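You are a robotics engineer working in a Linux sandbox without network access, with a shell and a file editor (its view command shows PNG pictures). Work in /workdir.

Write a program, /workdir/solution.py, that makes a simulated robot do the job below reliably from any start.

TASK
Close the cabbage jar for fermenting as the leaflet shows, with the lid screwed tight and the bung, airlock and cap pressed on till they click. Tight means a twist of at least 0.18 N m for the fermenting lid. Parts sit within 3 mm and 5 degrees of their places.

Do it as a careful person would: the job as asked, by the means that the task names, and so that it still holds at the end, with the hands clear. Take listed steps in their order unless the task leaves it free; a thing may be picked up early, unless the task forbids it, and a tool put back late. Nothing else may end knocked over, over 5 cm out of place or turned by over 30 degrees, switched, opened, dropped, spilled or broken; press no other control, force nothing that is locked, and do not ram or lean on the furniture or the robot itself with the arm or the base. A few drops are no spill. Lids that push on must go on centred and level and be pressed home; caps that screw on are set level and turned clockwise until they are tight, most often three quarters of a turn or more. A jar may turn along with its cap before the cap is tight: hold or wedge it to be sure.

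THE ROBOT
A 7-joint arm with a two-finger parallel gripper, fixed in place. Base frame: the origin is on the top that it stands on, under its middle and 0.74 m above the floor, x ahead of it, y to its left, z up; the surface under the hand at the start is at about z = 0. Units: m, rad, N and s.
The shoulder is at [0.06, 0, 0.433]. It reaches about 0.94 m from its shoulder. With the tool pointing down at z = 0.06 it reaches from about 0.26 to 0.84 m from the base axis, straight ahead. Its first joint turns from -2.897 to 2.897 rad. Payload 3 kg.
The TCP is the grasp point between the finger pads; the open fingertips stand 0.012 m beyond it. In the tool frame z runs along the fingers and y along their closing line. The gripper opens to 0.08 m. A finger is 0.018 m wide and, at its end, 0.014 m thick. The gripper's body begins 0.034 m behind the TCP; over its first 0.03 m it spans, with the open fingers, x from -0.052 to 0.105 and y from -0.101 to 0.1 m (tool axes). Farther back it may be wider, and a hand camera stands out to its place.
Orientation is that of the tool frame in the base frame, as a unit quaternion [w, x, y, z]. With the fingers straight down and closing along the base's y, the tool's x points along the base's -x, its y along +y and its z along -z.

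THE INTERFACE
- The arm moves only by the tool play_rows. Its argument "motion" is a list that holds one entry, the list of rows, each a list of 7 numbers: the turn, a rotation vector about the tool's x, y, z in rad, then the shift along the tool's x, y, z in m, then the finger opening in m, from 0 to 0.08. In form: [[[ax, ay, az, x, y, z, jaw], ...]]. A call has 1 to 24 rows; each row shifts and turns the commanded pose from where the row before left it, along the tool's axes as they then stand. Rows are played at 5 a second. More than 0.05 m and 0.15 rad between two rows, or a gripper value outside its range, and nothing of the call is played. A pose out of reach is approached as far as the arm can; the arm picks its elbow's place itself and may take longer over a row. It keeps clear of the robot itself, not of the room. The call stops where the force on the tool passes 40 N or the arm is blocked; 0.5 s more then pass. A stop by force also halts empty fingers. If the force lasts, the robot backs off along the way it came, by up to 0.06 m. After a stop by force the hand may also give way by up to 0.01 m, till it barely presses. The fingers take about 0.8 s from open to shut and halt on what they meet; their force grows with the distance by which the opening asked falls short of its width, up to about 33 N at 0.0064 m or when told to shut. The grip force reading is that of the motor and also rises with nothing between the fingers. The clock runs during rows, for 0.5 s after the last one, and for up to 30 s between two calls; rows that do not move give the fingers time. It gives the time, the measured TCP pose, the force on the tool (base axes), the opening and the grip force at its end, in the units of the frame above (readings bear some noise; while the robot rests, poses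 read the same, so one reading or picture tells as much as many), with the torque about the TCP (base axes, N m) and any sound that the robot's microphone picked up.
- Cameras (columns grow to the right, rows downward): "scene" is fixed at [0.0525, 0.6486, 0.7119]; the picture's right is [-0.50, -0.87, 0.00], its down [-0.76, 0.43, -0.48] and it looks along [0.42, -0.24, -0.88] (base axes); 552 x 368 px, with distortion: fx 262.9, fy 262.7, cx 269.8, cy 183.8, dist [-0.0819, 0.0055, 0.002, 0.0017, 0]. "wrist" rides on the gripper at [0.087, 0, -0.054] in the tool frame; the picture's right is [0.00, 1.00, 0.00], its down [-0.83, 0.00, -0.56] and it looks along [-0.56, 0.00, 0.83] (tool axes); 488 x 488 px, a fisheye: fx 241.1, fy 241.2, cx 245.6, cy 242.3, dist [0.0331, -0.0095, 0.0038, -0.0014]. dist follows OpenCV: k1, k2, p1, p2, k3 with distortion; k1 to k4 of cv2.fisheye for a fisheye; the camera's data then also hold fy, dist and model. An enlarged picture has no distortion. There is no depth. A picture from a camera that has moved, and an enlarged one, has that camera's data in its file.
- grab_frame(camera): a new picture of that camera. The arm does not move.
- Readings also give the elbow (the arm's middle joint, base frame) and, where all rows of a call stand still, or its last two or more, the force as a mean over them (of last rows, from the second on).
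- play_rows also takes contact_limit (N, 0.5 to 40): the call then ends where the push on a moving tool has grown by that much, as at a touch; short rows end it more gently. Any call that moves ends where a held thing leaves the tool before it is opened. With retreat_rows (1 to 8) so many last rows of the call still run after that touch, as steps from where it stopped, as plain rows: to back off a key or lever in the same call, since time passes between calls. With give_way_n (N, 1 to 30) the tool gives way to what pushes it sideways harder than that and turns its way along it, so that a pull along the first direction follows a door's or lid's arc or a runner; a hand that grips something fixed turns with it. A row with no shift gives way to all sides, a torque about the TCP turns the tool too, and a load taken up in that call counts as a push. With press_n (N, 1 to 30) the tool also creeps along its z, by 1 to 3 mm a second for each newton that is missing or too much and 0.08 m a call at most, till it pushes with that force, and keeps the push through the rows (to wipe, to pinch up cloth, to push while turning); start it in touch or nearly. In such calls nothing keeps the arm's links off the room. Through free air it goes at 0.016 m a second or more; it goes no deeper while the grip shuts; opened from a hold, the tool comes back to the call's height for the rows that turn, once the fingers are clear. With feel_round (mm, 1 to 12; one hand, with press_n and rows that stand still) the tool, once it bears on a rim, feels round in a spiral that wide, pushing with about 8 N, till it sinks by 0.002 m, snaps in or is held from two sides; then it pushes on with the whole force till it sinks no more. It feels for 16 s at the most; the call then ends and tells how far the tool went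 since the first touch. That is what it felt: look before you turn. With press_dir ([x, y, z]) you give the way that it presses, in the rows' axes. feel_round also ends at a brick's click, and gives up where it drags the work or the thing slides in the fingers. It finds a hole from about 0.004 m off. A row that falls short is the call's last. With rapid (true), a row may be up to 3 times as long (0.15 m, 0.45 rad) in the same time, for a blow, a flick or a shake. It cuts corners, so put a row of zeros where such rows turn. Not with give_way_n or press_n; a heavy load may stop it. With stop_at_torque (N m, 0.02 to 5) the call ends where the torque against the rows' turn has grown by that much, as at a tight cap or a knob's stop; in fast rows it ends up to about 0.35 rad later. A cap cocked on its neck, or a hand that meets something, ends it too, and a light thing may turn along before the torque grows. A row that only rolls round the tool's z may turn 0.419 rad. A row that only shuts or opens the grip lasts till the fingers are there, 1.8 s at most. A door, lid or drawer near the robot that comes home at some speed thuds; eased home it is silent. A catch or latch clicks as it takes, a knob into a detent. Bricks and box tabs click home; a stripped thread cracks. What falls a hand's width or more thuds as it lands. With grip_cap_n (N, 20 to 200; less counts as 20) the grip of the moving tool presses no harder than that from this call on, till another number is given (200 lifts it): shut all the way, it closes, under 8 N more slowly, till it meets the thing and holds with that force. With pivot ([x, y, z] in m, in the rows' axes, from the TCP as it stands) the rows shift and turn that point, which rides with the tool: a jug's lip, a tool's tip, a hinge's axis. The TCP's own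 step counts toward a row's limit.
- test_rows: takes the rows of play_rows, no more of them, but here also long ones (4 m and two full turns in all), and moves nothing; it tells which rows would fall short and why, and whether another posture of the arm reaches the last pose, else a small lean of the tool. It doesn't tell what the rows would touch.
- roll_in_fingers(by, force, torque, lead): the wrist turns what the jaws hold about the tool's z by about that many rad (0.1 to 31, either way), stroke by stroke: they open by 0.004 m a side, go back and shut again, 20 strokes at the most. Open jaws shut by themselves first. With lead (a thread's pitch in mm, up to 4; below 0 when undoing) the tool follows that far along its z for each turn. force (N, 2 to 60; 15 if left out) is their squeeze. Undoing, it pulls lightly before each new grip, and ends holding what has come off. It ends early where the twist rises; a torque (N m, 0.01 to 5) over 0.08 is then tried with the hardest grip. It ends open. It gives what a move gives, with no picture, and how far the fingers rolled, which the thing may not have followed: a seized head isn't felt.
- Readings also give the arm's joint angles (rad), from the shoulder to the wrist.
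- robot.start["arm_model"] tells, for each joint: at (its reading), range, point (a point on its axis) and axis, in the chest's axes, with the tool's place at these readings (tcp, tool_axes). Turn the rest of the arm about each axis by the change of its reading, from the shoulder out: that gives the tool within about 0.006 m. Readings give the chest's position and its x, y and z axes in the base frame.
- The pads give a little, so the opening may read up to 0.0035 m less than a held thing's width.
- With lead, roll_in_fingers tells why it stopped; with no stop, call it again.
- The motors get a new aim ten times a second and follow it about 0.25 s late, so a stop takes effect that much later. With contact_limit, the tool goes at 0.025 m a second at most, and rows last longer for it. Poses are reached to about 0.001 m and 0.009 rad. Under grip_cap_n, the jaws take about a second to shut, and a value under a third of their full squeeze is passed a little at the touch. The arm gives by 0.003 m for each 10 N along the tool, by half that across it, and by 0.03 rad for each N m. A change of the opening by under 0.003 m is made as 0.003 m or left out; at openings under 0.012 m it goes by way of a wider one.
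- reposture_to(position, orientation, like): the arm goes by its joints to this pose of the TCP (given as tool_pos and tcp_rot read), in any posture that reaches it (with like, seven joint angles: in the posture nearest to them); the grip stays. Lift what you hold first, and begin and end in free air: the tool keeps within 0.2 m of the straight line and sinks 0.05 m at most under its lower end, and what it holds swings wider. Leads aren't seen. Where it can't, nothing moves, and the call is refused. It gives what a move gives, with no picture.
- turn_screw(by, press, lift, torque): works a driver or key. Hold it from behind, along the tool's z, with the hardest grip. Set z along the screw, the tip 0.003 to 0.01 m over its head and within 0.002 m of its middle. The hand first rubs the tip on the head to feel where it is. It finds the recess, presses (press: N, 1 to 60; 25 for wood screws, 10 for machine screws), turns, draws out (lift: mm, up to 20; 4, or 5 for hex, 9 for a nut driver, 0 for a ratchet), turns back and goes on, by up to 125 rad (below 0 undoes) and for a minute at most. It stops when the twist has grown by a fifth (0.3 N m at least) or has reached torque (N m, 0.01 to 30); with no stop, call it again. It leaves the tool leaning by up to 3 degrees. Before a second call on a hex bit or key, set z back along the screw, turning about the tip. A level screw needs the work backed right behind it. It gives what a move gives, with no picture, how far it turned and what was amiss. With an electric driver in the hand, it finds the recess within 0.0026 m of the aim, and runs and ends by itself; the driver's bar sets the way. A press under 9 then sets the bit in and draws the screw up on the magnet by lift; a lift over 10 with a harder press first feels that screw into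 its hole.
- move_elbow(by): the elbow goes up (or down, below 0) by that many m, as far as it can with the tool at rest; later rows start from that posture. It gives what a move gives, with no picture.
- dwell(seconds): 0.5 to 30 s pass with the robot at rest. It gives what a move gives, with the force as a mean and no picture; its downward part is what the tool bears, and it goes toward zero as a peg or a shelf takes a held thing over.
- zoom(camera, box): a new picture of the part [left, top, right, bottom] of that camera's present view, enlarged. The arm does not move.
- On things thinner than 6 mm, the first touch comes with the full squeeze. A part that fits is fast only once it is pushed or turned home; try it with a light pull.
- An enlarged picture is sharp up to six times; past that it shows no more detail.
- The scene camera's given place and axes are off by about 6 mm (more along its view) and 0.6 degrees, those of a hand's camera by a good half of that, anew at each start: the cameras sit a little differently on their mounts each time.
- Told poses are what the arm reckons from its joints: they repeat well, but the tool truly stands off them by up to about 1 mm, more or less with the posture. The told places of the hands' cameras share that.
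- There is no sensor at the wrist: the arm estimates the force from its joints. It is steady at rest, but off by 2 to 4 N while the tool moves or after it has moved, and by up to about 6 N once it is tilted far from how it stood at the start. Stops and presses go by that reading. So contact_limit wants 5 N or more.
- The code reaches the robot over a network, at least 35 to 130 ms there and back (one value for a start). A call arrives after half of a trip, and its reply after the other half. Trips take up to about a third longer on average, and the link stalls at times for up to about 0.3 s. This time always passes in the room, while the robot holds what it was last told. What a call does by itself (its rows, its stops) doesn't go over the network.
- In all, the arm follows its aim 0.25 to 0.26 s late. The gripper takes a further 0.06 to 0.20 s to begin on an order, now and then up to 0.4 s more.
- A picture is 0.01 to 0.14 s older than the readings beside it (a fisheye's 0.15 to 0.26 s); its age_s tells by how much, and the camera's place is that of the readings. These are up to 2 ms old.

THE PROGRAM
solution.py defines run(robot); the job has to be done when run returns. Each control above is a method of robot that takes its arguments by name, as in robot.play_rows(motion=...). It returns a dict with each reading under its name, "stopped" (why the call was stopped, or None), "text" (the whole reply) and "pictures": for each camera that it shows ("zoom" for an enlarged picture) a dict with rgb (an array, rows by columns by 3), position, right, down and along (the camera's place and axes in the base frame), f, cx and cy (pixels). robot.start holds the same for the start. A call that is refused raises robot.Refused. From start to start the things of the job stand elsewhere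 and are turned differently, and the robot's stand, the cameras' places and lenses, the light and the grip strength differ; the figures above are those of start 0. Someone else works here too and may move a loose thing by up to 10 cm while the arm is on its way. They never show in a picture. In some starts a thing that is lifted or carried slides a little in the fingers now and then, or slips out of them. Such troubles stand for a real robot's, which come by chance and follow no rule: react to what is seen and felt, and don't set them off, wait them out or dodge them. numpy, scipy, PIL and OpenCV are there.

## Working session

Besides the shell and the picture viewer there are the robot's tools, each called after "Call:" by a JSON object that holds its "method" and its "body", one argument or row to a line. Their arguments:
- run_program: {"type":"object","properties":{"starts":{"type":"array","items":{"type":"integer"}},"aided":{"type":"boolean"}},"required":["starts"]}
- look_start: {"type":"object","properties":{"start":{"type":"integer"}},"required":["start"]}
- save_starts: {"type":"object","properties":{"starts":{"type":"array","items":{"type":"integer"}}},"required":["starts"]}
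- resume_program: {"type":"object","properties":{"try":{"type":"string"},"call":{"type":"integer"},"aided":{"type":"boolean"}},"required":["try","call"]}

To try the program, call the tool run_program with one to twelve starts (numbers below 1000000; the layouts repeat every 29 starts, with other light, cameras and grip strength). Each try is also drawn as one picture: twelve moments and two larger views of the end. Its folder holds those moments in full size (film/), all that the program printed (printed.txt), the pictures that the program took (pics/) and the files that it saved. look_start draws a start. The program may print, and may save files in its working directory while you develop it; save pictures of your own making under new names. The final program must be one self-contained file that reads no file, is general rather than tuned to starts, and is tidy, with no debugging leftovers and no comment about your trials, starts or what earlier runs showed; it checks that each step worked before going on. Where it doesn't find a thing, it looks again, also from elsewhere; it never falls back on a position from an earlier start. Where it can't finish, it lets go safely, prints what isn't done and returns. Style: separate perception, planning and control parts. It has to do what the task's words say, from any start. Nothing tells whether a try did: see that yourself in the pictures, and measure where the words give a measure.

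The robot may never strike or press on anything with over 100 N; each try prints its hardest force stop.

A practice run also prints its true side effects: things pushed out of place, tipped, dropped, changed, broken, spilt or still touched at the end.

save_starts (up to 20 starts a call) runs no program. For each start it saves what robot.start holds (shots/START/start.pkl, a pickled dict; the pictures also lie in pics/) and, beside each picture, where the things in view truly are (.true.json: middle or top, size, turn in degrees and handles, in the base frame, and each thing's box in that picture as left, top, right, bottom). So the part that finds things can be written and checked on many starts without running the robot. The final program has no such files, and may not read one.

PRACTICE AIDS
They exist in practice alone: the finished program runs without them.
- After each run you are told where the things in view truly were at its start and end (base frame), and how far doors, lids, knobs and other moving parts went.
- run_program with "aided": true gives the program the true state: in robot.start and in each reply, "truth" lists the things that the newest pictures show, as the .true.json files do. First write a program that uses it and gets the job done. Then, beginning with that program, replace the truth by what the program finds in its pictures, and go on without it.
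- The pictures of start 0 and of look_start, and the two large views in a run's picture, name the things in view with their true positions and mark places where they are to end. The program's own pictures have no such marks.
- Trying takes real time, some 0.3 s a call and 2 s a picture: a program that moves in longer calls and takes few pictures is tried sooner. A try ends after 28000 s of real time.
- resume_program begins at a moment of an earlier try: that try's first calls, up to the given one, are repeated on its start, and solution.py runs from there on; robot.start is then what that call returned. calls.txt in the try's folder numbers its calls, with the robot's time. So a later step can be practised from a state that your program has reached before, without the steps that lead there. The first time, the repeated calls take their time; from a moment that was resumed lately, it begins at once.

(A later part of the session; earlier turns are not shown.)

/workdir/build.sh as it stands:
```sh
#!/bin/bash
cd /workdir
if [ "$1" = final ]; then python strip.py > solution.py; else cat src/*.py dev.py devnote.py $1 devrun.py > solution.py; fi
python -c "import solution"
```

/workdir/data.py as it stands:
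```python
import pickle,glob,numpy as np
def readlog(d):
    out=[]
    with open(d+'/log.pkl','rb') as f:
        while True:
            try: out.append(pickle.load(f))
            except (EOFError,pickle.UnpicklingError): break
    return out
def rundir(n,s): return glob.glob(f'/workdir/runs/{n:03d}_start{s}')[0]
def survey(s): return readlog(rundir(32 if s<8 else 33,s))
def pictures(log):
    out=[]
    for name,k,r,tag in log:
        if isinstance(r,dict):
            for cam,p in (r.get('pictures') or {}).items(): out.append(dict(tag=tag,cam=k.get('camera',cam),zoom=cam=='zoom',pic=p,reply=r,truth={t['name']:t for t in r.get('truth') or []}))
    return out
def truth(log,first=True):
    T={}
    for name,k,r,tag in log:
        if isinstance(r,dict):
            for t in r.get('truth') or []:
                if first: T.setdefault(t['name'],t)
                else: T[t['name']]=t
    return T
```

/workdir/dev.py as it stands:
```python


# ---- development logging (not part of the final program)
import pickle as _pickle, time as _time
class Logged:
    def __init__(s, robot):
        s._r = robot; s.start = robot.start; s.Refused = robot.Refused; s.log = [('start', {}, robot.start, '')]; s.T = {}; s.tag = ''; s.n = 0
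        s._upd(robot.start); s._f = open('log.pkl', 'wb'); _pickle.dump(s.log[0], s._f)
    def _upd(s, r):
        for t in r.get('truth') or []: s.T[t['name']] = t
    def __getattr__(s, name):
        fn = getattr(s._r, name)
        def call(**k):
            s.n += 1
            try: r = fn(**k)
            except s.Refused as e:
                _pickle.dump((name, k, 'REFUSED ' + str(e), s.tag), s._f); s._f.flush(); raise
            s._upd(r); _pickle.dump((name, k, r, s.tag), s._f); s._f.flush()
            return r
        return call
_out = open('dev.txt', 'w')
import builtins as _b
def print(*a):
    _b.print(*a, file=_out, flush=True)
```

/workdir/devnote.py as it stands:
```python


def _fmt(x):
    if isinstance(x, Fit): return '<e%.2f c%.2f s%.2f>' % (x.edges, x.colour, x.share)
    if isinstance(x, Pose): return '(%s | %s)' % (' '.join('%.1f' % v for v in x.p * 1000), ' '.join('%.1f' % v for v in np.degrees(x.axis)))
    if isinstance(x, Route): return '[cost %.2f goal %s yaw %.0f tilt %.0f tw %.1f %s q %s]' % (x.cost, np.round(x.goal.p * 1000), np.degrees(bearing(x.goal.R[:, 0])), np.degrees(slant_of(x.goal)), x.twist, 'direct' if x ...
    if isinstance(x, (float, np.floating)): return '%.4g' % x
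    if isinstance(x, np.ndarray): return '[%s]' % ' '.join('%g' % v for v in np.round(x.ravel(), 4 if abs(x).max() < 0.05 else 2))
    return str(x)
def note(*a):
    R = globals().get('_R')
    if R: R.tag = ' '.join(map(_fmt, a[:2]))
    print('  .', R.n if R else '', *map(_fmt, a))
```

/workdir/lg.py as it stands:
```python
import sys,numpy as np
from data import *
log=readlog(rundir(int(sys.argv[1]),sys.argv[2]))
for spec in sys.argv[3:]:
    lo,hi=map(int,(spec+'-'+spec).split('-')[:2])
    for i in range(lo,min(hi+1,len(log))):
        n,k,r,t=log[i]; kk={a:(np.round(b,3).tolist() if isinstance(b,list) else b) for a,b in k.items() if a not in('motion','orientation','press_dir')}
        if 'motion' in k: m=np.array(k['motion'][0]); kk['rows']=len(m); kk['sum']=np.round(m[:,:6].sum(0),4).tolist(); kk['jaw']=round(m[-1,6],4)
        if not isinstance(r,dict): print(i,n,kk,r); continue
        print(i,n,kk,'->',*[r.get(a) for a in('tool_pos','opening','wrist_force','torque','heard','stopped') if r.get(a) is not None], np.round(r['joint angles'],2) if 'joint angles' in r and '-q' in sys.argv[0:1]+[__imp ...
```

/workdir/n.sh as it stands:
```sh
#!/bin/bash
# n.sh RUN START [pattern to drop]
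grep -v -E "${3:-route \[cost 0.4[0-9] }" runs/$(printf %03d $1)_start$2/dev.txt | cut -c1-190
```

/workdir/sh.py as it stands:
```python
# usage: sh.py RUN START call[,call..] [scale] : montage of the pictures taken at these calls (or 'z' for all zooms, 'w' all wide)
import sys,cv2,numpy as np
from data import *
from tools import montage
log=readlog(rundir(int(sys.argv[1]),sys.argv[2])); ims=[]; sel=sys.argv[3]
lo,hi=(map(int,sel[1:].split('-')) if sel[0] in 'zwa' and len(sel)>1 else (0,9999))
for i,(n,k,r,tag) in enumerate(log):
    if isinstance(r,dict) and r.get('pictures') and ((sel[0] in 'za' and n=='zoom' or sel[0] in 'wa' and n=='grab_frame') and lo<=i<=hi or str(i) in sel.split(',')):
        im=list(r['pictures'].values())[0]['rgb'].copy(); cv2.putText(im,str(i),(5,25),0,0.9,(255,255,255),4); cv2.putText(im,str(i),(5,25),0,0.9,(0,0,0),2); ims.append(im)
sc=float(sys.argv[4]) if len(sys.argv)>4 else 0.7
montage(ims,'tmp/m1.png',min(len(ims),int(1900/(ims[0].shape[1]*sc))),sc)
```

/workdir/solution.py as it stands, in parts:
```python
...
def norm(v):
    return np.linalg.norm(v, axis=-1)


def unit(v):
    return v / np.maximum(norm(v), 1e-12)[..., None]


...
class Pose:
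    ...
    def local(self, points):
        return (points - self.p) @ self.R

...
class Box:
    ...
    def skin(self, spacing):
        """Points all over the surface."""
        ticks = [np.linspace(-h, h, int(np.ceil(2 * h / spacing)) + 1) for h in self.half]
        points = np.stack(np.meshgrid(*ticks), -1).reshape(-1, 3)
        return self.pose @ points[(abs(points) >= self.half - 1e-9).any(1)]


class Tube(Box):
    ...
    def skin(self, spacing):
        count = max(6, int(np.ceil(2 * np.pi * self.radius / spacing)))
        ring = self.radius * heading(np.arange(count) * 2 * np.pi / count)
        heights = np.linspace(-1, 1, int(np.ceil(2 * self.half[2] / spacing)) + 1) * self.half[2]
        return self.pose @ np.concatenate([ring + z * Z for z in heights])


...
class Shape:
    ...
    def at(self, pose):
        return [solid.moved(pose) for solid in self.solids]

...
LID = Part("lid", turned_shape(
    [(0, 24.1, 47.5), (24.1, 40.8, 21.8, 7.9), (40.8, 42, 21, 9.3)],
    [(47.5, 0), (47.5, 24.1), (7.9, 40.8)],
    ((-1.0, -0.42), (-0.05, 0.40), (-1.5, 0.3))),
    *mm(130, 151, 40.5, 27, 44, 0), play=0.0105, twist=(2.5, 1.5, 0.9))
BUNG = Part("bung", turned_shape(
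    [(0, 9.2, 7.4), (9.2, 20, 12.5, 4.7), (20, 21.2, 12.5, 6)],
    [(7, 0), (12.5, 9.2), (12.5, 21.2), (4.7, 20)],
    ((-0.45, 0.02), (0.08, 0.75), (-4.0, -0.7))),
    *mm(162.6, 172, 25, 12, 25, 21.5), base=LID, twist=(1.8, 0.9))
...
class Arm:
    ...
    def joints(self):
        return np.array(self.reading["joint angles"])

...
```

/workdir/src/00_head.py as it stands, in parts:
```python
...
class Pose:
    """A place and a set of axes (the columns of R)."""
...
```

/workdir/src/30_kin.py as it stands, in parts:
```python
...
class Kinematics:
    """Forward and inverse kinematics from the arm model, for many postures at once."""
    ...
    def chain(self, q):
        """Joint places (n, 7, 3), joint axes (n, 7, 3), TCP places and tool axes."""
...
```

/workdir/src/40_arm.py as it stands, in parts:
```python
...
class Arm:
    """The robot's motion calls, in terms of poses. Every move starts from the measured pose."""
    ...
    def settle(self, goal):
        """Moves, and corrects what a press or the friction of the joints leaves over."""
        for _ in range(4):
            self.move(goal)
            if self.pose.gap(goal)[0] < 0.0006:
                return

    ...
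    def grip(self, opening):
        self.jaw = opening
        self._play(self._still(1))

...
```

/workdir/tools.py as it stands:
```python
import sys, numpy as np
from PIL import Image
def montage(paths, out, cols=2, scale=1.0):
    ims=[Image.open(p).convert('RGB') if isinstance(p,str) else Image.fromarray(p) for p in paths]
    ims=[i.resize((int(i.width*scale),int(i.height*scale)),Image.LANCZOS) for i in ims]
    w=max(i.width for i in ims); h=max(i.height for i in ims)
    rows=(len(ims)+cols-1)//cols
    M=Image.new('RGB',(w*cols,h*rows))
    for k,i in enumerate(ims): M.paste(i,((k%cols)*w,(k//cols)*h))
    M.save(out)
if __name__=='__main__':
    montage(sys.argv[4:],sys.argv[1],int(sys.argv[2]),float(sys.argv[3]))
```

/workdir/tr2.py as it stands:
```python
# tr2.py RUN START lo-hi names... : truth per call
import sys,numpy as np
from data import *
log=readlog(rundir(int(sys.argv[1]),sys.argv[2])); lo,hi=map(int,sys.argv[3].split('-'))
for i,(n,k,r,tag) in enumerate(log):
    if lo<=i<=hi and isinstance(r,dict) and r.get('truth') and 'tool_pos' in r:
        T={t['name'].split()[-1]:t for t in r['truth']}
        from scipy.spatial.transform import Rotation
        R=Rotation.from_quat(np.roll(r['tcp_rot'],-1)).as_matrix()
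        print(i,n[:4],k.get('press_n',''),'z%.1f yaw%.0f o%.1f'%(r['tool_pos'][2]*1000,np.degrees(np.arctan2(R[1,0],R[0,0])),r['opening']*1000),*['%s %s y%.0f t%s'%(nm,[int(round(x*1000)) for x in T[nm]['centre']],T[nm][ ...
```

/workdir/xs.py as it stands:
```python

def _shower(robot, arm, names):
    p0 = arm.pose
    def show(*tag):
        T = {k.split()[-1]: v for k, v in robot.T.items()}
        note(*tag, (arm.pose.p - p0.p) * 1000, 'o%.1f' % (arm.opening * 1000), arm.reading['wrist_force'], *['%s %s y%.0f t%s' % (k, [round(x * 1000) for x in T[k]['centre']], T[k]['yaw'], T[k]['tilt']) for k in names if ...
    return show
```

```bash
cd /workdir; cat runs/053_start2/dev.txt | cut -c1-220
```

```text
  . 4 above -72 0 [0.4 -0.4 -10.4] o23.0 [-0.5, 0.9, -0.2] bung [364, 3, 187] y-86 t0 lid [364, 4, 151] y-14 t0 jar [364, 4, 79] y-140 t0 disc [365, 3, 119] y67 t0 
  . 5    down [-0.3 -0.2 -17.8] o23.5 [-1.1, 1.7, 0.2] bung [364, 4, 180] y-80 t3 lid [364, 4, 151] y-14 t0 jar [364, 4, 79] y-140 t0 disc [365, 3, 119] y67 t0 
  . 6    up [-0.2 0 -11.6] o23.5 [-1.5, 1.1, -1.0] bung [364, 4, 187] y-80 t3 lid [364, 4, 151] y-14 t0 jar [364, 4, 79] y-140 t0 disc [365, 3, 119] y67 t0 
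  . 9 above -108 0 [-0.3 0.1 -11.3] o23.5 [-2.2, -0.1, -0.8] bung [364, 4, 187] y-122 t3 lid [364, 4, 151] y-14 t0 jar [364, 4, 79] y-140 t0 disc [365, 3, 119] y67 t0 
  . 10    down [-0.5 0.5 -17.3] o23.0 [-2.2, 0.5, 3.3] bung [366, 4, 181] y-128 t8 lid [364, 4, 151] y-14 t0 jar [364, 4, 79] y-140 t0 disc [365, 3, 119] y67 t0 
  . 11    up [-0.2 0.5 -12.7] o23.0 [-1.1, -0.2, -1.6] bung [366, 4, 186] y-128 t8 lid [364, 4, 151] y-14 t0 jar [364, 4, 79] y-140 t0 disc [365, 3, 119] y67 t0 
  . 19 above -72 0.0015 [-1.3 -0.2 -11.3] o23.0 [-1.3, -0.7, -0.7] bung [365, 5, 187] y-85 t8 lid [364, 4, 151] y-14 t0 jar [364, 4, 79] y-140 t0 disc [365, 3, 119] y67 t0 
  . 20    down [-1.2 0.2 -17.4] o23.0 [-2.3, 0.5, 3.3] bung [364, 5, 181] y-85 t8 lid [364, 4, 151] y-14 t0 jar [364, 4, 79] y-140 t0 disc [365, 3, 119] y67 t0 
  . 21    up [-0.6 -0.8 -12.6] o23.0 [-1.5, 1.2, -0.6] bung [364, 3, 187] y-84 t4 lid [364, 4, 151] y-14 t0 jar [364, 4, 79] y-140 t0 disc [365, 3, 119] y67 t0 
  . 26 above -85 0.001 [0.4 -0.6 -12.2] o23.0 [-1.0, 0.7, -1.2] bung [365, 3, 187] y-99 t4 lid [364, 4, 151] y-14 t0 jar [364, 4, 79] y-140 t0 disc [365, 3, 119] y67 t0 
  . 27    down [0.1 -0.8 -17.9] o23.7 [-2.8, -0.3, 1.6] bung [364, 3, 181] y-106 t1 lid [364, 4, 151] y-14 t0 jar [364, 4, 79] y-140 t0 disc [365, 3, 119] y67 t0 
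  . 28    up [0.5 0 -13.6] o23.7 [-1.1, -0.4, -1.2] bung [365, 4, 186] y-106 t1 lid [364, 4, 151] y-14 t0 jar [364, 4, 79] y-140 t0 disc [365, 3, 119] y67 t0 
  . 31 above -50 0 [-0.6 0 -12.6] o23.7 [-0.9, 1.4, -0.7] bung [364, 4, 187] y-65 t1 lid [364, 4, 151] y-14 t0 jar [364, 4, 79] y-140 t0 disc [365, 3, 119] y67 t0 
  . 32    down [0 0 -18.1] o23.7 [-1.8, 0.0, -0.5] bung [364, 4, 181] y-65 t1 lid [364, 4, 151] y-14 t0 jar [364, 4, 79] y-140 t0 disc [365, 3, 119] y67 t0 
  . 33    up [-1 -0.4 -13] o23.7 [-1.9, -0.2, -1.0] bung [363, 4, 186] y-65 t1 lid [364, 4, 151] y-14 t0 jar [364, 4, 79] y-140 t0 disc [365, 3, 119] y67 t0 
  . 36 above -50 0.0015 [1.6 -0.2 -12] o23.7 [-1.9, -0.1, -1.5] bung [365, 4, 187] y-64 t1 lid [364, 4, 151] y-14 t0 jar [364, 4, 79] y-140 t0 disc [365, 3, 119] y67 t0 
  . 37    down [1.1 -0.7 -19.3] o23.7 [-1.8, -0.5, -0.6] bung [365, 3, 180] y-64 t1 lid [364, 4, 151] y-14 t0 jar [364, 4, 79] y-140 t0 disc [365, 3, 119] y67 t0 
  . 38    up [1.1 -0.6 -12.3] o23.7 [-1.3, 0.8, -1.2] bung [365, 3, 187] y-64 t1 lid [364, 4, 151] y-14 t0 jar [364, 4, 79] y-140 t0 disc [365, 3, 119] y67 t0 
  . 38 cpu 0.1289
```

```bash
cd /workdir; python - <<'EOF'
from data import *
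for s,lo,hi in (('2',243,256),('5',307,321),('0',250,261)):
  log=readlog(rundir(46,s))
  for i in range(lo,hi):
    n,k,r,t=log[i]
    T={t['name'].split()[-1]:t for t in r['truth']}
    if isinstance(r,dict) and 'opening' in r: print(i,n,round(k.get('motion',[[[0]*7]])[0][-1][6],4),r['time'],r['tool_pos'],r['opening'],r['grasp_force'],T['bung']['centre'],T['bung']['yaw'],T['lid']['yaw'],r.get('heard'))
  print()
EOF
```

```text
243 play_rows 0.0 374.5 [0.3648, 0.0041, 0.1905] 0.0223 41.6 [0.365, 0.004, 0.174] -129.0 -9.0 None
244 play_rows 0.0 376.7 [0.365, 0.004, 0.19] 0.0223 40.8 [0.365, 0.004, 0.173] -129.0 -9.0 None
245 play_rows 0.041 378.1 [0.3647, 0.0041, 0.19] 0.0414 0.0 [0.365, 0.003, 0.173] -129.0 -9.0 None
246 play_rows 0.041 379.9 [0.3657, 0.0051, 0.1908] 0.0414 0.0 [0.365, 0.003, 0.173] -129.0 -9.0 None
247 play_rows 0.041 380.7 [0.3647, 0.0042, 0.1889] 0.0414 0.1 [0.365, 0.003, 0.173] -129.0 -9.0 None
248 play_rows 0.041 381.5 [0.3655, 0.0049, 0.1887] 0.0414 0.2 [0.365, 0.003, 0.173] -129.0 -9.0 None
249 play_rows 0.041 382.3 [0.365, 0.0041, 0.1898] 0.0414 0.0 [0.365, 0.003, 0.173] -129.0 -9.0 None
250 play_rows 0.0232 383.3 [0.365, 0.0041, 0.1897] 0.0235 0.0 [0.365, 0.003, 0.173] -129.0 -9.0 None
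251 play_rows 0.0232 384.9 [0.3649, 0.0044, 0.1898] 0.0228 38.2 [0.364, 0.004, 0.173] -136.0 -9.0 None
252 play_rows 0.0232 385.9 [0.3653, 0.0042, 0.1899] 0.0228 38.3 [0.364, 0.003, 0.173] -148.0 -9.0 None
253 play_rows 0.0232 386.9 [0.3652, 0.0038, 0.1899] 0.0228 37.9 [0.364, 0.003, 0.173] -161.0 -9.0 None
254 play_rows 0.0232 387.9 [0.3653, 0.0036, 0.1899] 0.0223 37.4 [0.364, 0.003, 0.174] -179.0 -9.0 snap
255 play_rows 0.037 388.9 [0.3647, 0.0043, 0.1899] 0.0375 0.1 [0.364, 0.003, 0.174] -179.0 -9.0 None

307 play_rows 0.0 471.7 [0.1101, -0.401, 0.1926] 0.0223 33.5 [0.109, -0.4, 0.173] -172.0 127.0 None
308 play_rows 0.0 473.9 [0.1101, -0.4011, 0.1925] 0.0223 33.9 [0.109, -0.4, 0.173] -172.0 127.0 None
309 play_rows 0.041 475.3 [0.1101, -0.4011, 0.1925] 0.0412 0.1 [0.11, -0.4, 0.173] -172.0 127.0 None
310 play_rows 0.041 476.1 [0.1092, -0.4003, 0.1936] 0.0412 0.0 [0.11, -0.4, 0.173] -172.0 127.0 None
311 play_rows 0.041 476.9 [0.1103, -0.4006, 0.1906] 0.0412 0.1 [0.11, -0.4, 0.173] -172.0 127.0 None
312 play_rows 0.041 477.7 [0.1103, -0.4006, 0.1917] 0.0412 0.0 [0.11, -0.4, 0.173] -172.0 127.0 None
313 play_rows 0.041 478.5 [0.1092, -0.4006, 0.1915] 0.0412 0.0 [0.11, -0.4, 0.173] -172.0 127.0 None
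314 play_rows 0.041 479.3 [0.1102, -0.4006, 0.1927] 0.0412 0.1 [0.11, -0.4, 0.173] -172.0 127.0 None
315 play_rows 0.0232 480.3 [0.1097, -0.4005, 0.1926] 0.0232 0.0 [0.109, -0.4, 0.173] -172.0 127.0 None
316 play_rows 0.0232 481.3 [0.1096, -0.4006, 0.1923] 0.0232 0.4 [0.109, -0.4, 0.173] 176.0 127.0 None
317 play_rows 0.0232 482.3 [0.1095, -0.4006, 0.1922] 0.0232 0.6 [0.109, -0.4, 0.173] 163.0 127.0 None
318 play_rows 0.0232 483.3 [0.1095, -0.4017, 0.1926] 0.0232 0.1 [0.109, -0.4, 0.173] 150.0 127.0 None
319 play_rows 0.0232 484.8 [0.1093, -0.4007, 0.192] 0.0228 10.5 [0.109, -0.4, 0.174] 136.0 127.0 snap
320 play_rows 0.037 485.8 [0.1092, -0.4007, 0.192] 0.0368 0.1 [0.109, -0.4, 0.174] 136.0 127.0 None

250 play_rows 0.0 388.5 [0.2565, 0.4601, 0.1881] 0.0239 33.0 [0.256, 0.46, 0.173] 153.0 -62.0 None
251 play_rows 0.041 390.1 [0.2565, 0.4601, 0.1881] 0.0409 0.1 [0.256, 0.46, 0.173] 153.0 -62.0 None
252 play_rows 0.041 391.8 [0.2559, 0.4611, 0.1888] 0.0409 0.1 [0.256, 0.46, 0.173] 153.0 -62.0 None
253 play_rows 0.041 392.6 [0.2559, 0.4611, 0.1868] 0.0409 0.1 [0.256, 0.46, 0.173] 153.0 -62.0 None
254 play_rows 0.041 393.4 [0.2559, 0.4611, 0.1869] 0.0409 0.1 [0.256, 0.46, 0.173] 153.0 -62.0 None
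255 play_rows 0.041 394.1 [0.2543, 0.4608, 0.1878] 0.0409 0.1 [0.256, 0.46, 0.173] 153.0 -62.0 None
256 play_rows 0.041 394.9 [0.256, 0.4609, 0.1877] 0.0409 0.2 [0.256, 0.46, 0.173] 153.0 -62.0 None
257 play_rows 0.0232 395.9 [0.256, 0.4609, 0.1877] 0.0248 5.4 [0.255, 0.46, 0.173] 153.0 -62.0 None
258 play_rows 0.0232 396.9 [0.2553, 0.4602, 0.1877] 0.0248 5.7 [0.255, 0.46, 0.173] 139.0 -62.0 None
259 play_rows 0.0232 397.8 [0.256, 0.4605, 0.1878] 0.0245 5.2 [0.255, 0.46, 0.173] 119.0 -62.0 snap
260 play_rows 0.037 398.8 [0.256, 0.4606, 0.1878] 0.0366 0.0 [0.255, 0.46, 0.173] 119.0 -62.0 None
```

```bash
cd /workdir; cat > x7.py <<'EOF'

def run(robot):
    arm = Arm(robot); arm.jaw = 0.06
    show = _shower(robot, arm, ('lid', 'jar', 'disc'))
    p0 = arm.pose
    for name, stages in (('staged', (0.0475, 0.0443, 0.0411, 0.0)), ('two', (0.047, 0.0)), ('direct', (0.0,))):
        for off in (1.5, -1.5, 1.5, -1.5, 1.0, -1.0):
            arm.settle(p0 @ Pose(Y * off / 1000))
            for s in stages: arm.grip(s)
            show(name, off, arm.reading['grasp_force'])
            arm.grip(0.06)
EOF
./build.sh "xs.py x7.py"
```

```text
(no output)
```

Call:
{"method": "resume_program", "body": {
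  "try": "046_start5",
  "call": 203,
  "aided": true
}}

```text
start 5: the program ran to its end; ended at 432 s after 113 calls; force stops 0; side effects: none; picture: runs/054_start5/film.png
truly, at the start (base frame, m): follower disc middle [0.343, -0.446, 0.025], turned -132.0 degrees; stoneware weight middle [0.106, -0.566, 0.02], turned -176.0 degrees; rim seal middle [0.476, -0.417, 0.006], turned -83.0 degrees; airlock bell middle [0.183, -0.282, 0.016], turned -131.0 degrees; fermenting lid middle [0.434, -0.733, 0.021], turned 150.0 degrees; rubber bung middle [-0.205, -0.16, 0.011], turned -125.0 degrees; airlock middle [0.03, -0.218, 0.017], turned -21.0 degrees; airlock cap middle [0.119, -0.271, 0.008], turned -117.0 degrees; cabbage jar middle [0.11, -0.4, 0.079], turned 135.0 degrees; leaflet middle [-0.071, -0.684, 0.133], turned 131.0 degrees
truly, at the end (base frame, m): follower disc middle [0.105, -0.401, 0.119], turned 99.0 degrees; stoneware weight middle [0.105, -0.401, 0.119], turned -69.0 degrees; airlock bell middle [0.183, -0.282, 0.016], turned -131.0 degrees; fermenting lid middle [0.108, -0.4, 0.154], turned 31.0 degrees; airlock middle [0.03, -0.218, 0.017], turned -21.0 degrees; airlock cap middle [0.119, -0.271, 0.008], turned -117.0 degrees; cabbage jar middle [0.108, -0.4, 0.079], turned 134.0 degrees; leaflet middle [-0.071, -0.684, 0.133], turned 131.0 degrees; drying block middle [-0.113, -0.156, 0.011], turned 135.0 degrees
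```

```bash
cd /workdir; cat runs/054_start5/dev.txt | cut -c1-220
```

```text
  . 8 staged 1.5 34.3 [1.3 0.6 0] o43.7 [0.6, 3.0, 1.2] lid [110, -400, 154] y35 t0 jar [110, -400, 79] y134 t0 disc [110, -400, 119] y96 t0 
  . 14 staged -1.5 34.3 [0.4 -0.7 0] o43.7 [2.5, 3.7, 1.6] lid [109, -401, 155] y35 t0 jar [110, -400, 79] y134 t0 disc [109, -401, 120] y96 t0 
  . 23 staged 1.5 34.8 [1.6 -0.3 -0.2] o43.7 [0.3, 1.2, 0.9] lid [110, -400, 154] y35 t0 jar [110, -400, 79] y134 t0 disc [111, -398, 119] y96 t0 
  . 29 staged -1.5 34 [0.1 0.4 -0.4] o43.7 [4.7, 1.9, 0.9] lid [109, -400, 155] y35 t0 jar [110, -400, 79] y134 t0 disc [110, -399, 120] y96 t0 
  . 36 staged 1 33.8 [1.2 0.6 0.1] o43.7 [1.3, 2.0, 0.8] lid [110, -400, 154] y35 t0 jar [110, -400, 79] y134 t0 disc [111, -398, 119] y96 t0 
  . 45 staged -1 34.8 [0.1 0.2 -0.2] o43.7 [4.9, 2.5, 0.3] lid [109, -400, 155] y34 t0 jar [110, -400, 79] y134 t0 disc [110, -399, 120] y96 t0 
  . 51 two 1.5 34.8 [1 0.5 0.5] o43.7 [0.0, 2.6, 1.2] lid [110, -400, 154] y34 t0 jar [110, -400, 79] y134 t0 disc [113, -398, 119] y95 t0 
  . 56 two -1.5 34.5 [0.3 -1 -0.2] o43.7 [3.2, 2.5, 1.3] lid [109, -400, 155] y34 t0 jar [109, -400, 79] y134 t0 disc [109, -399, 120] y97 t0 
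  . 60 two 1.5 34.8 [1 0.1 0.8] o43.7 [-1.3, 3.3, 3.8] lid [110, -400, 154] y34 t0 jar [110, -400, 79] y134 t0 disc [109, -399, 119] y97 t0 
  . 67 two -1.5 34.9 [-0.5 -0.4 -0.3] o43.2 [2.6, 3.0, -1.6] lid [108, -400, 155] y32 t0 jar [109, -400, 79] y134 t0 disc [106, -400, 120] y97 t0 
  . 73 two 1 35 [0.2 0.8 0.5] o43.2 [-3.5, 2.1, 0.9] lid [109, -400, 154] y32 t0 jar [109, -400, 79] y134 t0 disc [106, -400, 119] y97 t0 
  . 80 two -1 34.6 [-0.4 0 -0.2] o43.2 [4.5, 2.8, 0.0] lid [109, -400, 155] y32 t0 jar [109, -400, 79] y134 t0 disc [104, -401, 120] y99 t0 
  . 86 direct 1.5 34.8 [1.3 0.4 0.9] o43.2 [-1.7, -0.4, 0.8] lid [110, -399, 155] y32 t0 jar [109, -400, 79] y134 t0 disc [107, -400, 120] y98 t0 
  . 91 direct -1.5 34.5 [-0.1 -0.2 0.3] o43.2 [4.8, 2.3, 0.4] lid [109, -400, 154] y31 t0 jar [109, -400, 79] y134 t0 disc [104, -401, 120] y99 t0 
  . 96 direct 1.5 35.4 [0.5 0.2 -0.2] o43.2 [-4.2, 1.4, -0.5] lid [109, -400, 154] y31 t0 jar [109, -400, 79] y134 t0 disc [106, -400, 119] y98 t0 
  . 100 direct -1.5 35.2 [-0.5 -0.1 -0.3] o43.2 [3.4, 2.7, -0.5] lid [108, -400, 155] y31 t0 jar [108, -400, 79] y134 t0 disc [104, -401, 120] y99 t0 
  . 106 direct 1 34.9 [0.8 -0.5 0.7] o43.2 [-2.0, -0.1, -0.1] lid [109, -399, 155] y31 t0 jar [109, -399, 79] y134 t0 disc [106, -400, 120] y98 t0 
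  . 112 direct -1 34.8 [0.1 -0.4 -0.3] o43.2 [4.7, 1.5, -0.4] lid [108, -400, 154] y31 t0 jar [108, -400, 79] y134 t0 disc [105, -401, 119] y99 t0 
  . 113 cpu 0.2247
```

```bash
cd /workdir; grep -n "force on the tool passed" runs/046_start5/dev.txt | cut -c1-200; python - <<'EOF'
from data import *
for s in '01235':
  log=readlog(rundir(46,s))
  for i,(n,k,r,t) in enumerate(log):
    if isinstance(r,dict) and r.get('stopped') and 'passed its limit' in r['stopped']: print(s,i,n,t,r['tool_pos'],r['stopped'][:90],{a:b for a,b in k.items() if a!='motion'})
log=readlog(rundir(46,'4'))
for i in range(202,214):
    n,k,r,t=log[i]
    if isinstance(r,dict) and 'wrist_force' in r: print(i,n,r['tool_pos'],r['wrist_force'],[t['centre'] for t in r['truth'] if 'jar' in t['name']])
EOF
./n.sh 46 2 "test_rows" | sed -n '/===== airlock/,$p' | head -24; python sh.py 46 2 a266-276 0.8
```

```text
5 278 play_rows route [cost 0.42 goal [ 379. -400.   25.] yaw -90 tilt -0 tw 0.0 direct q [-0.9 -0.  -0.   2.3 -0.   0.9 -2.5]] [0.3801, -0.3999, 0.0316] stopped in row 4: the force on the tool passed its limit at 40 N (the readings are from af {'contact_limit': 6}
202 play_rows [0.2563, 0.2543, 0.1807] [1.5, -3.0, 0.7] [[0.255, 0.26, 0.079]]
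203 play_rows [0.2577, 0.2608, 0.2349] [-0.8, -0.1, -12.6] [[0.257, 0.265, 0.133]]
204 play_rows [0.2596, 0.2622, 0.3428] [1.7, -0.8, -13.1] [[0.258, 0.264, 0.241]]
205 reposture_to [0.2572, 0.2616, 0.3718] [0.5, 0.2, -11.6] [[0.254, 0.263, 0.27]]
207 play_rows [0.2551, 0.2606, 0.232] [-1.9, -0.7, -11.8] [[0.252, 0.261, 0.13]]
208 play_rows [0.2567, 0.2595, 0.208] [0.3, -0.2, -13.3] [[0.254, 0.26, 0.106]]
209 dwell [0.2561, 0.26, 0.2081] [0.5, -0.4, -13.9] [[0.254, 0.26, 0.106]]
211 play_rows [0.2565, 0.2597, 0.2044] [2.4, 0.2, -8.1] [[0.253, 0.263, 0.102]]
212 play_rows [0.2572, 0.2613, 0.204] [4.3, -0.4, 5.8] [[0.253, 0.263, 0.102]]
213 play_rows [0.2584, 0.2609, 0.2034] [6.9, -5.8, 20.6] [[0.254, 0.263, 0.101]]
  . 263 ===== airlock
  . 263 route [cost 4.79 goal [ 442. -129.   17.] yaw -89 tilt 10 tw 0.0 REGRIP q [ 0.1 -0.4 -0.4  2.7 -0.4  0.8 -1.5]]
  . 271 close look airlock <e0.87 c0.36 s1.00> <e0.46 c0.25 s1.00>
  . 271 correction 0.002203 0.01729 0.01464
airlock: the hand touched something on its way to the airlock
  . 276 route [cost 4.72 goal [ 444. -127.   17.] yaw -88 tilt 10 tw 0.0 REGRIP q [ 0.1 -0.4 -0.4  2.7 -0.4  0.8 -1.5]]
  . 284 close look airlock <e0.87 c0.37 s1.00> <e0.45 c0.26 s1.00>
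  . 284 correction 4.299e-05 0.000996 0.01464
airlock: the hand touched something on its way to the airlock
  . 289 route [cost 4.72 goal [ 444. -127.   17.] yaw -87 tilt 10 tw 0.0 REGRIP q [ 0.1 -0.4 -0.4  2.7 -0.4  0.8 -1.5]]
  . 297 close look airlock <e0.88 c0.38 s1.00> <e0.44 c0.26 s1.00>
  . 297 correction 7.78e-05 0.00013 0.01464
airlock: the hand touched something on its way to the airlock
  . 302 route [cost 4.72 goal [ 444. -127.   17.] yaw -87 tilt 10 tw 0.0 REGRIP q [ 0.1 -0.4 -0.4  2.7 -0.4  0.8 -1.5]]
  . 310 close look airlock <e0.89 c0.35 s1.00> <e0.40 c0.27 s1.00>
  . 310 correction 0.0001029 0.0003875 0.01464
airlock: the hand touched something on its way to the airlock
  . 315 route [cost 4.72 goal [ 444. -128.   17.] yaw -88 tilt 10 tw 0.0 REGRIP q [ 0.1 -0.4 -0.4  2.7 -0.4  0.8 -1.5]]
  . 323 close look airlock <e0.88 c0.36 s1.00> <e0.40 c0.27 s1.00>
  . 323 correction 0.0001381 0.0003221 0.01464
airlock: the hand touched something on its way to the airlock
Stopped: the airlock could not be put on. Not done: airlock, bell, cap.
  . 329 cpu 38.97
```

View /workdir/tmp/m1.png

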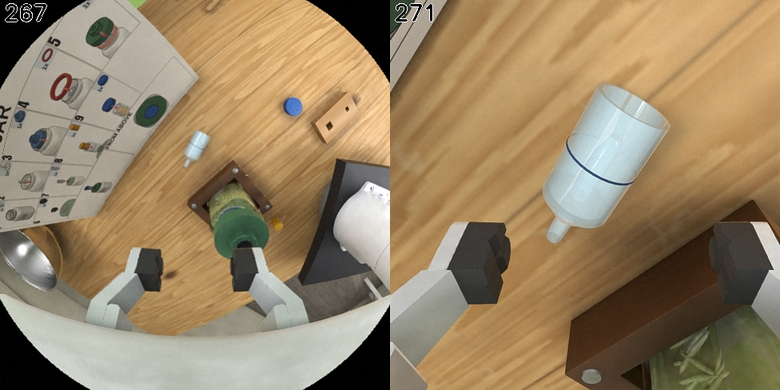

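```bash
cd /workdir; Q=-q python lg.py 46 2 272-275 285-287 | cut -c1-330; python tr2.py 46 2 270-276 airlock jar lid; python lg.py 46 5 274-279 | cut -c1-300; ./n.sh 46 5 "test_rows" | sed -n '/===== bung/,/===== airl/p' | head -16; python tr2.py 46 5 270-280 bung; cat runs/046_start2/film/* 2>/dev/null | wc -c; ls runs/046_start2/film
```

```text
272 play_rows {'rows': 1, 'sum': [0.0021, -0.0029, -0.0147, -0.0017, -0.0027, 0.0215], 'jaw': np.float64(0.065)} -> [0.4435, -0.1211, 0.0493] 0.0653 [-1.1, 0.0, -0.3] [-0.22, 0.07, 0.04] [ 0.09  0.66 -0.37  2.57 -0.44 -0.12 -1.38] 
273 play_rows {'contact_limit': 9, 'rows': 3, 'sum': [0.0022, -0.0014, -0.0005, 0.0002, 0.0002, 0.0246], 'jaw': np.float64(0.065)} -> [0.4432, -0.125, 0.0323] 0.0653 [-1.8, 1.0, 1.0] [-0.21, 0.12, 0.16] stopped in row 3: the arm was blocked; the commanded pose is now the measured one [ 0.08  0.73 -0.37  2.54 -0.44 -0.15 -1.37] 
274 play_rows {'rows': 1, 'sum': [0.0, 0.0, 0.0, 0.0, 0.0, 0.0], 'jaw': np.float64(0.065)} -> [0.4433, -0.1251, 0.0324] 0.0653 [-1.8, 0.9, 0.9] [-0.2, 0.12, 0.15] [ 0.08  0.73 -0.37  2.54 -0.44 -0.15 -1.37] 
275 play_rows {'rows': 3, 'sum': [0.0, 0.0, 0.0, 0.0001, -0.0, -0.0394], 'jaw': np.float64(0.065)} -> [0.4436, -0.1178, 0.0707] 0.0653 [-1.5, 2.1, -0.6] [-0.35, 0.05, -0.28] [ 0.1   0.58 -0.38  2.61 -0.46 -0.07 -1.38] 
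285 play_rows {'rows': 1, 'sum': [0.0057, 0.0, -0.001, -0.0001, 0.0001, 0.0225], 'jaw': np.float64(0.065)} -> [0.4426, -0.1209, 0.0488] 0.0653 [-1.4, 1.1, -1.1] [-0.24, -0.08, -0.06] [ 0.08  0.66 -0.36  2.58 -0.43 -0.12 -1.39] 
286 play_rows {'contact_limit': 9, 'rows': 3, 'sum': [0.0001, 0.0056, -0.0029, 0.0003, -0.0005, 0.0241], 'jaw': np.float64(0.065)} -> [0.445, -0.1252, 0.0345] 0.0653 [-0.4, 1.2, 0.7] [-0.36, 0.16, 0.02] stopped in row 3: the arm was blocked (forearm on something outside); the commanded pose is now the measured one [ 0.09  0.72 -
287 play_rows {'rows': 1, 'sum': [0.0, 0.0, 0.0, 0.0, 0.0, 0.0], 'jaw': np.float64(0.065)} -> [0.4451, -0.1252, 0.0345] 0.0653 [-0.4, 1.3, 0.7] [-0.36, 0.17, 0.02] [ 0.09  0.72 -0.37  2.54 -0.42 -0.15 -1.38] 
270 dwel  z71.0 yaw-88 o65.3 airlock [449, -117, 17] y62 t90 jar [365, 3, 79] y-134 t0 lid [365, 3, 151] y-9 t0 
272 play  z49.3 yaw-88 o65.3 airlock [449, -117, 17] y62 t90 jar [365, 3, 79] y-134 t0 lid [365, 3, 151] y-9 t0 
273 play  z32.3 yaw-88 o65.3 airlock [449, -117, 17] y62 t90 jar [365, 3, 79] y-134 t0 lid [365, 3, 151] y-9 t0 
274 play  z32.4 yaw-88 o65.3 airlock [449, -117, 17] y62 t90 jar [365, 3, 79] y-134 t0 lid [365, 3, 151] y-9 t0 
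275 play  z70.7 yaw-88 o65.3 airlock [449, -117, 17] y62 t90 jar [365, 3, 79] y-134 t0 lid [365, 3, 151] y-9 t0 
276 play  z343.9 yaw-87 o65.3 airlock [449, -117, 17] y62 t90 jar [365, 3, 79] y-134 t0 lid [365, 3, 151] y-9 t0 
274 reposture_to {'position': [0.379, -0.4, 0.355], 'like': [-0.897, -0.012, -0.0, 2.293, -0.0, 0.86, -2.468]} -> [0.3788, -0.3998, 0.3551] 0.0212 [0.3, 1.5, 1.0] [-0.16, -0.02, 0.02]  
275 test_rows {'rows': 8, 'sum': [-0.0002, 0.0015, 0.0035, 0.0001, -0.001, 0.3301], 'jaw': np.float64(0.0215)} ->  every row is in reach
276 play_rows {'rows': 9, 'sum': [-0.0002, 0.0015, 0.0035, 0.0002, -0.001, 0.2551], 'jaw': np.float64(0.0215)} -> [0.3799, -0.4001, 0.0998] 0.0212 [0.8, 1.8, 0.5] [-0.19, 0.12, 0.02]  
277 play_rows {'rows': 2, 'sum': [-0.0002, 0.0015, 0.0007, -0.0003, 0.0001, 0.0448], 'jaw': np.float64(0.0215)} -> [0.38, -0.4003, 0.0548] 0.0212 [0.4, 0.9, 0.6] [-0.07, 0.04, 0.0]  
278 play_rows {'contact_limit': 6, 'rows': 4, 'sum': [-0.0002, 0.0015, 0.0007, -0.0005, 0.0002, 0.0303], 'jaw': np.float64(0.0215)} -> [0.3801, -0.3999, 0.0316] 0.0214 [-0.9, 3.3, 4.2] [-0.11, 0.11, -0.09] stopped in row 4: the force on the tool passed its limit at 40 N (the readings are from after 
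279 play_rows {'rows': 1, 'sum': [0.0, 0.0, 0.0, 0.0, 0.0, 0.0], 'jaw': np.float64(0.041)} -> [0.3802, -0.3997, 0.0306] 0.0414 [0.6, 2.8, 0.2] [-0.18, 0.07, 0.01]  
  . 234 ===== bung
  . 234 route [cost 4.13 goal [-206. -158.   27.] yaw 45 tilt 57 tw 0.0 REGRIP q [-2.4  0.2 -0.1  2.1 -0.1  1.8 -0.1]]
  . 242 close look bung <e0.89 c0.96 s1.00>
  . 242 correction 0.001608 0 0.02128
  . 246 gripped bung 0.0223 3.6 [-0.0001 -0.0001 -0.0005]
  . 248 route [cost 0.44 goal [ 379. -400.   27.] yaw 135 tilt 57 tw 0.0 direct q [-0.8  0.6 -0.   1.4 -0.1  2.1 -0.1]]
  . 257 route [cost 0.72 goal [ 379. -400.   25.] yaw -105 tilt -0 tw 0.0 direct q [-0.9  0.  -0.   2.3 -0.   0.8 -2.2]]
  . 266 close look bung <e0.99 c0.62 s1.00>
  . 266 correction 0.0009807 1.717e-17 0.05
  . 270 gripped bung 0.0223 3.3 [-0.0008 0.0002 -0.0007]
bung: the hand did not get where it was sent (stopped in row 4: the held thing left the tool; the commanded pose is now the measured one)
  . 273 route [cost 0.42 goal [ 379. -400.   25.] yaw -90 tilt -0 tw 0.0 direct q [-0.9 -0.  -0.   2.3 -0.   0.9 -2.5]]
  . 281 route [cost 0.72 goal [ 379. -400.   25.] yaw -105 tilt -0 tw 0.0 direct q [-0.9  0.  -0.   2.3 -0.   0.8 -2.2]]
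  . 289 close look bung <e0.99 c0.57 s1.00>
  . 289 correction 0.003022 3.252e-18 0.05
  . 293 gripped bung 0.0225 4.5 [0.0003 0.0002 -0.0005]
270 play  z24.3 yaw-105 o22.3 bung [378, -399, 11] y-38 t0 
271 play  z79.3 yaw-105 o22.3 bung [378, -398, 66] y-38 t0 
272 play  z176.1 yaw-105 o21.2 bung [377, -398, 11] y-38 t0 thud
273 play  z342.0 yaw-105 o21.2 bung [377, -398, 11] y-38 t0 
274 repo  z355.1 yaw-90 o21.2 bung [377, -398, 11] y-38 t0 
276 play  z99.8 yaw-90 o21.2 bung [377, -398, 11] y-38 t0 
277 play  z54.8 yaw-90 o21.2 bung [377, -398, 11] y-38 t0 
278 play  z31.6 yaw-90 o21.4 bung [377, -398, 9] y-38 t1 
279 play  z30.6 yaw-90 o41.4 bung [377, -398, 10] y-37 t0 
280 play  z54.8 yaw-90 o41.4 bung [377, -398, 11] y-37 t0 
2524754
00_0s.png
01_28s.png
02_65s.png
03_88s.png
04_115s.png
05_148s.png
06_174s.png
07_217s.png
08_279s.png
09_350s.png
10_410s.png
11_484s.png
```

```bash
cd /workdir; cat src/30_kin.py; cat > t28.py <<'EOF'
import numpy as np
from solution import *
from data import *
log=readlog(rundir(46,'2')); K=Kinematics(log[0][2])
print(log[0][2]['arm_model'])
for i in (273,286):
    q=np.array(log[i][2]['joint angles']); joints,axes,_,_=K.chain(q[None]); joints,axes=joints[0],axes[0]
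    print(np.round(joints,3)); print(np.round(axes,2))
    z=unit(joints[4]-joints[3]); z=axes[4]*np.sign(axes[4]@z); y=axes[5]; x=np.cross(y,z)
    F=Pose(joints[5],np.stack([x,y,z],1))
    for nm,part,zz in (('lid',LID,0.13),('bung',BUNG,0.1626)):
        pts=np.concatenate([s.skin(0.003) for s in part.shape.at(Pose((0.365,0.003,zz)))])
        L=F.local(pts); d=norm(L[:,:2]); k=np.argmin(d+np.maximum(L[:,2]-0.03,0)); print(nm,np.round(L[k],3))
EOF
python t28.py
```

```text
# ======================================================================================
# Planning
# ======================================================================================

class Kinematics:
    """Forward and inverse kinematics from the arm model, for many postures at once."""

    JOINT_MARGIN = 0.06

    def __init__(self, start):
        model = start["arm_model"]
        chest = Pose(start["chest position"], np.transpose(start["chest axes"]))
        self.rest = np.array(model["at"])
        self.low, self.high = np.transpose(model["range"])
        self.points = chest @ np.array(model["point"])
        self.axes = unit(np.array(model["axis"]) @ chest.R.T)
        tool_axes = Rotation.from_matrix(np.transpose(model["tool_axes"])).as_matrix()
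        self.tool = chest @ Pose(model["tcp"], tool_axes)
        self.cross = np.array([np.cross(np.eye(3), axis) for axis in self.axes])
        self.foot = flat(self.points[0])

    def chain(self, q):
        """Joint places (n, 7, 3), joint axes (n, 7, 3), TCP places and tool axes."""
        q = np.atleast_2d(q)
        R = np.broadcast_to(np.eye(3), (len(q), 3, 3))
        shift = np.zeros((len(q), 3))
        places, axes = [], []
        for j, K in enumerate(self.cross):
            place = shift + R @ self.points[j]
            places.append(place)
            axes.append(R @ self.axes[j])
            angle = (q[:, j] - self.rest[j])[:, None, None]
            R = R @ (np.eye(3) + np.sin(angle) * K + (1 - np.cos(angle)) * (K @ K))
            shift = place - R @ self.points[j]
        return np.stack(places, 1), np.stack(axes, 1), shift + R @ self.tool.p, R @ self.tool.R

    def pose(self, q):
        _, _, p, R = self.chain(q)
        return Pose(p[0], R[0])

    def solve(self, p, R, seed, rounds=40):
        """Postures near the seeds that reach the poses (p, R), and which of them do."""
        low, high = self.low + self.JOINT_MARGIN, self.high - self.JOINT_MARGIN
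        q = np.clip(np.atleast_2d(seed), low, high)
        p, R = np.broadcast_to(p, (len(q), 3)), np.broadcast_to(R, (len(q), 3, 3))
        reached = np.zeros(len(q), bool)
        for _ in range(rounds):
            todo = np.flatnonzero(~reached)
            if not len(todo):
                break
            places, axes, tcp, tool = self.chain(q[todo])
            error = np.c_[p[todo] - tcp, 0.3 * turn_vector(R[todo] @ tool.transpose(0, 2, 1))]
            reached[todo] = norm(error) < 3e-4
            columns = np.concatenate([np.cross(axes, tcp[:, None] - places), 0.3 * axes], 2)
            for _ in range(2):
                normal = columns.transpose(0, 2, 1) @ columns + 2e-4 * np.eye(6)
                step = (columns @ np.linalg.solve(normal, error[..., None]))[..., 0]
                stuck = ((q[todo] <= low) & (step < 0)) | ((q[todo] >= high) & (step > 0))
                if not stuck.any():
                    break
                columns = columns * ~stuck[..., None]
            step *= np.minimum(1, 0.4 / np.maximum(abs(step).max(1), 1e-9))[:, None]
            q[todo] = np.clip(q[todo] + step, low, high)
        return q, reached

    def seeds(self, p, R, swivel=0.0):
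        """Elbow-up postures from which to solve for the poses; swivel leans the elbow."""
        p, R = np.atleast_2d(p), np.reshape(R, (-1, 3, 3))
        wrist = p - 0.2 * R[:, :, 2] - self.foot
        reach = norm(flat(wrist))
        q = np.zeros((len(p), 7))
        q[:, 0] = bearing(wrist) - swivel
        q[:, 1] = np.interp(reach, (0.2, 0.5, 0.8), (-0.3, 0.4, 1.1))
        q[:, 2] = swivel
        q[:, 3] = np.interp(reach, (0.2, 0.5, 0.8), (2.8, 2.1, 0.8))
        q[:, 5] = np.interp(reach, (0.2, 0.5, 0.8), (0.3, 0.7, 1.2))
        left = self.chain(q)[3].transpose(0, 2, 1) @ R
        roll = np.arctan2(left[:, 1, 0] - left[:, 0, 1], left[:, 0, 0] + left[:, 1, 1])
        middle = (self.low[6] + self.high[6]) / 2
        q[:, 6] = middle + wrap(roll - middle)
        return q

    @staticmethod
    def facing_forward(path):
        """The same arm shapes with the shoulder turned half round, if it ends facing backwards."""
        if abs(path[-1, 2]) < np.pi / 2:
            return path
        twin = path * (1, -1, 1, 1, 1, 1, 1)
        twin[:, [0, 2]] -= np.pi * np.sign(path[-1, [0, 2]])
        return twin

    def slack(self, q):
        """How far the nearest joint is from its limit."""
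        return np.minimum(q - self.low, self.high - q).min(-1)
```

View /workdir/runs/046_start2/film/10_410s.png

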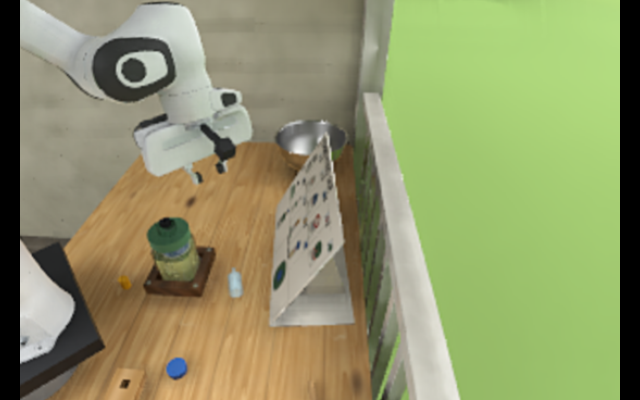

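```bash
cd /workdir; cat dev.txt | cut -c1-900
```

```text
{'at': [-0.11414, -0.2618, -0.02443, 2.57087, -0.0103, 0.83165, -0.1323], 'range': [[-2.86234, 2.86234], [-1.72788, 1.72788], [-2.86234, 2.86234], [0.10472, 3.03687], [-2.86234, 2.86234], [-0.57596, 3.12414], [-3.64774, 2.07694]], 'point': [[0.06, 0.0, 0.0], [0.06, 0.0, 0.0], [-0.0212, 0.0093, 0.3053], [0.0577, -0.0018, 0.3266], [0.3942, -0.0471, 0.1292], [0.3942, -0.0471, 0.1292], [0.4815, -0.0588, 0.0222]], 'axis': [[0.0, 0.0, 1.0], [0.114, 0.9935, 0.0], [-0.2571, 0.0295, 0.9659], [0.1373, 0.9905, 0.0063], [0.7332, -0.0973, -0.6731], [0.1304, 0.9915, -0.0013], [0.0006, -0.0014, -1.0]], 'slides': [False, False, False, False, False, False, False], 'tcp': [0.4815, -0.0589, -0.0778], 'tool_axes': [[-1.0, -0.0015, -0.0006], [-0.0015, 1.0, -0.0014], [0.0006, -0.0014, -1.0]]}
[[ 0.06   0.     0.433]
 [ 0.06   0.     0.433]
 [ 0.27   0.017  0.669]
 [ 0.329 -0.008  0.618]
 [ 0.356 -0.109  0.239]
 [ 0.356 -0.109  0.239]
 [ 0.443 -0.107  0.13 ]]
[[ 0.    0.    1.  ]
 [-0.08  1.    0.  ]
 [ 0.66  0.05  0.75]
 [ 0.19  0.95 -0.24]
 [-0.14 -0.21 -0.97]
 [-0.24  0.95 -0.18]
 [ 0.01 -0.18 -0.98]]
lid [-0.039  0.096  0.044]
bung [-0.038  0.102  0.031]
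[[ 0.06   0.     0.433]
 [ 0.06   0.     0.433]
 [ 0.268  0.019  0.67 ]
 [ 0.328 -0.006  0.619]
 [ 0.356 -0.107  0.241]
 [ 0.356 -0.107  0.241]
 [ 0.443 -0.107  0.133]]
[[ 0.    0.    1.  ]
 [-0.09  1.    0.  ]
 [ 0.66  0.06  0.75]
 [ 0.19  0.95 -0.24]
 [-0.14 -0.22 -0.97]
 [-0.23  0.96 -0.18]
 [ 0.01 -0.18 -0.98]]
lid [-0.038  0.096  0.046]
bung [-0.037  0.102  0.033]
```

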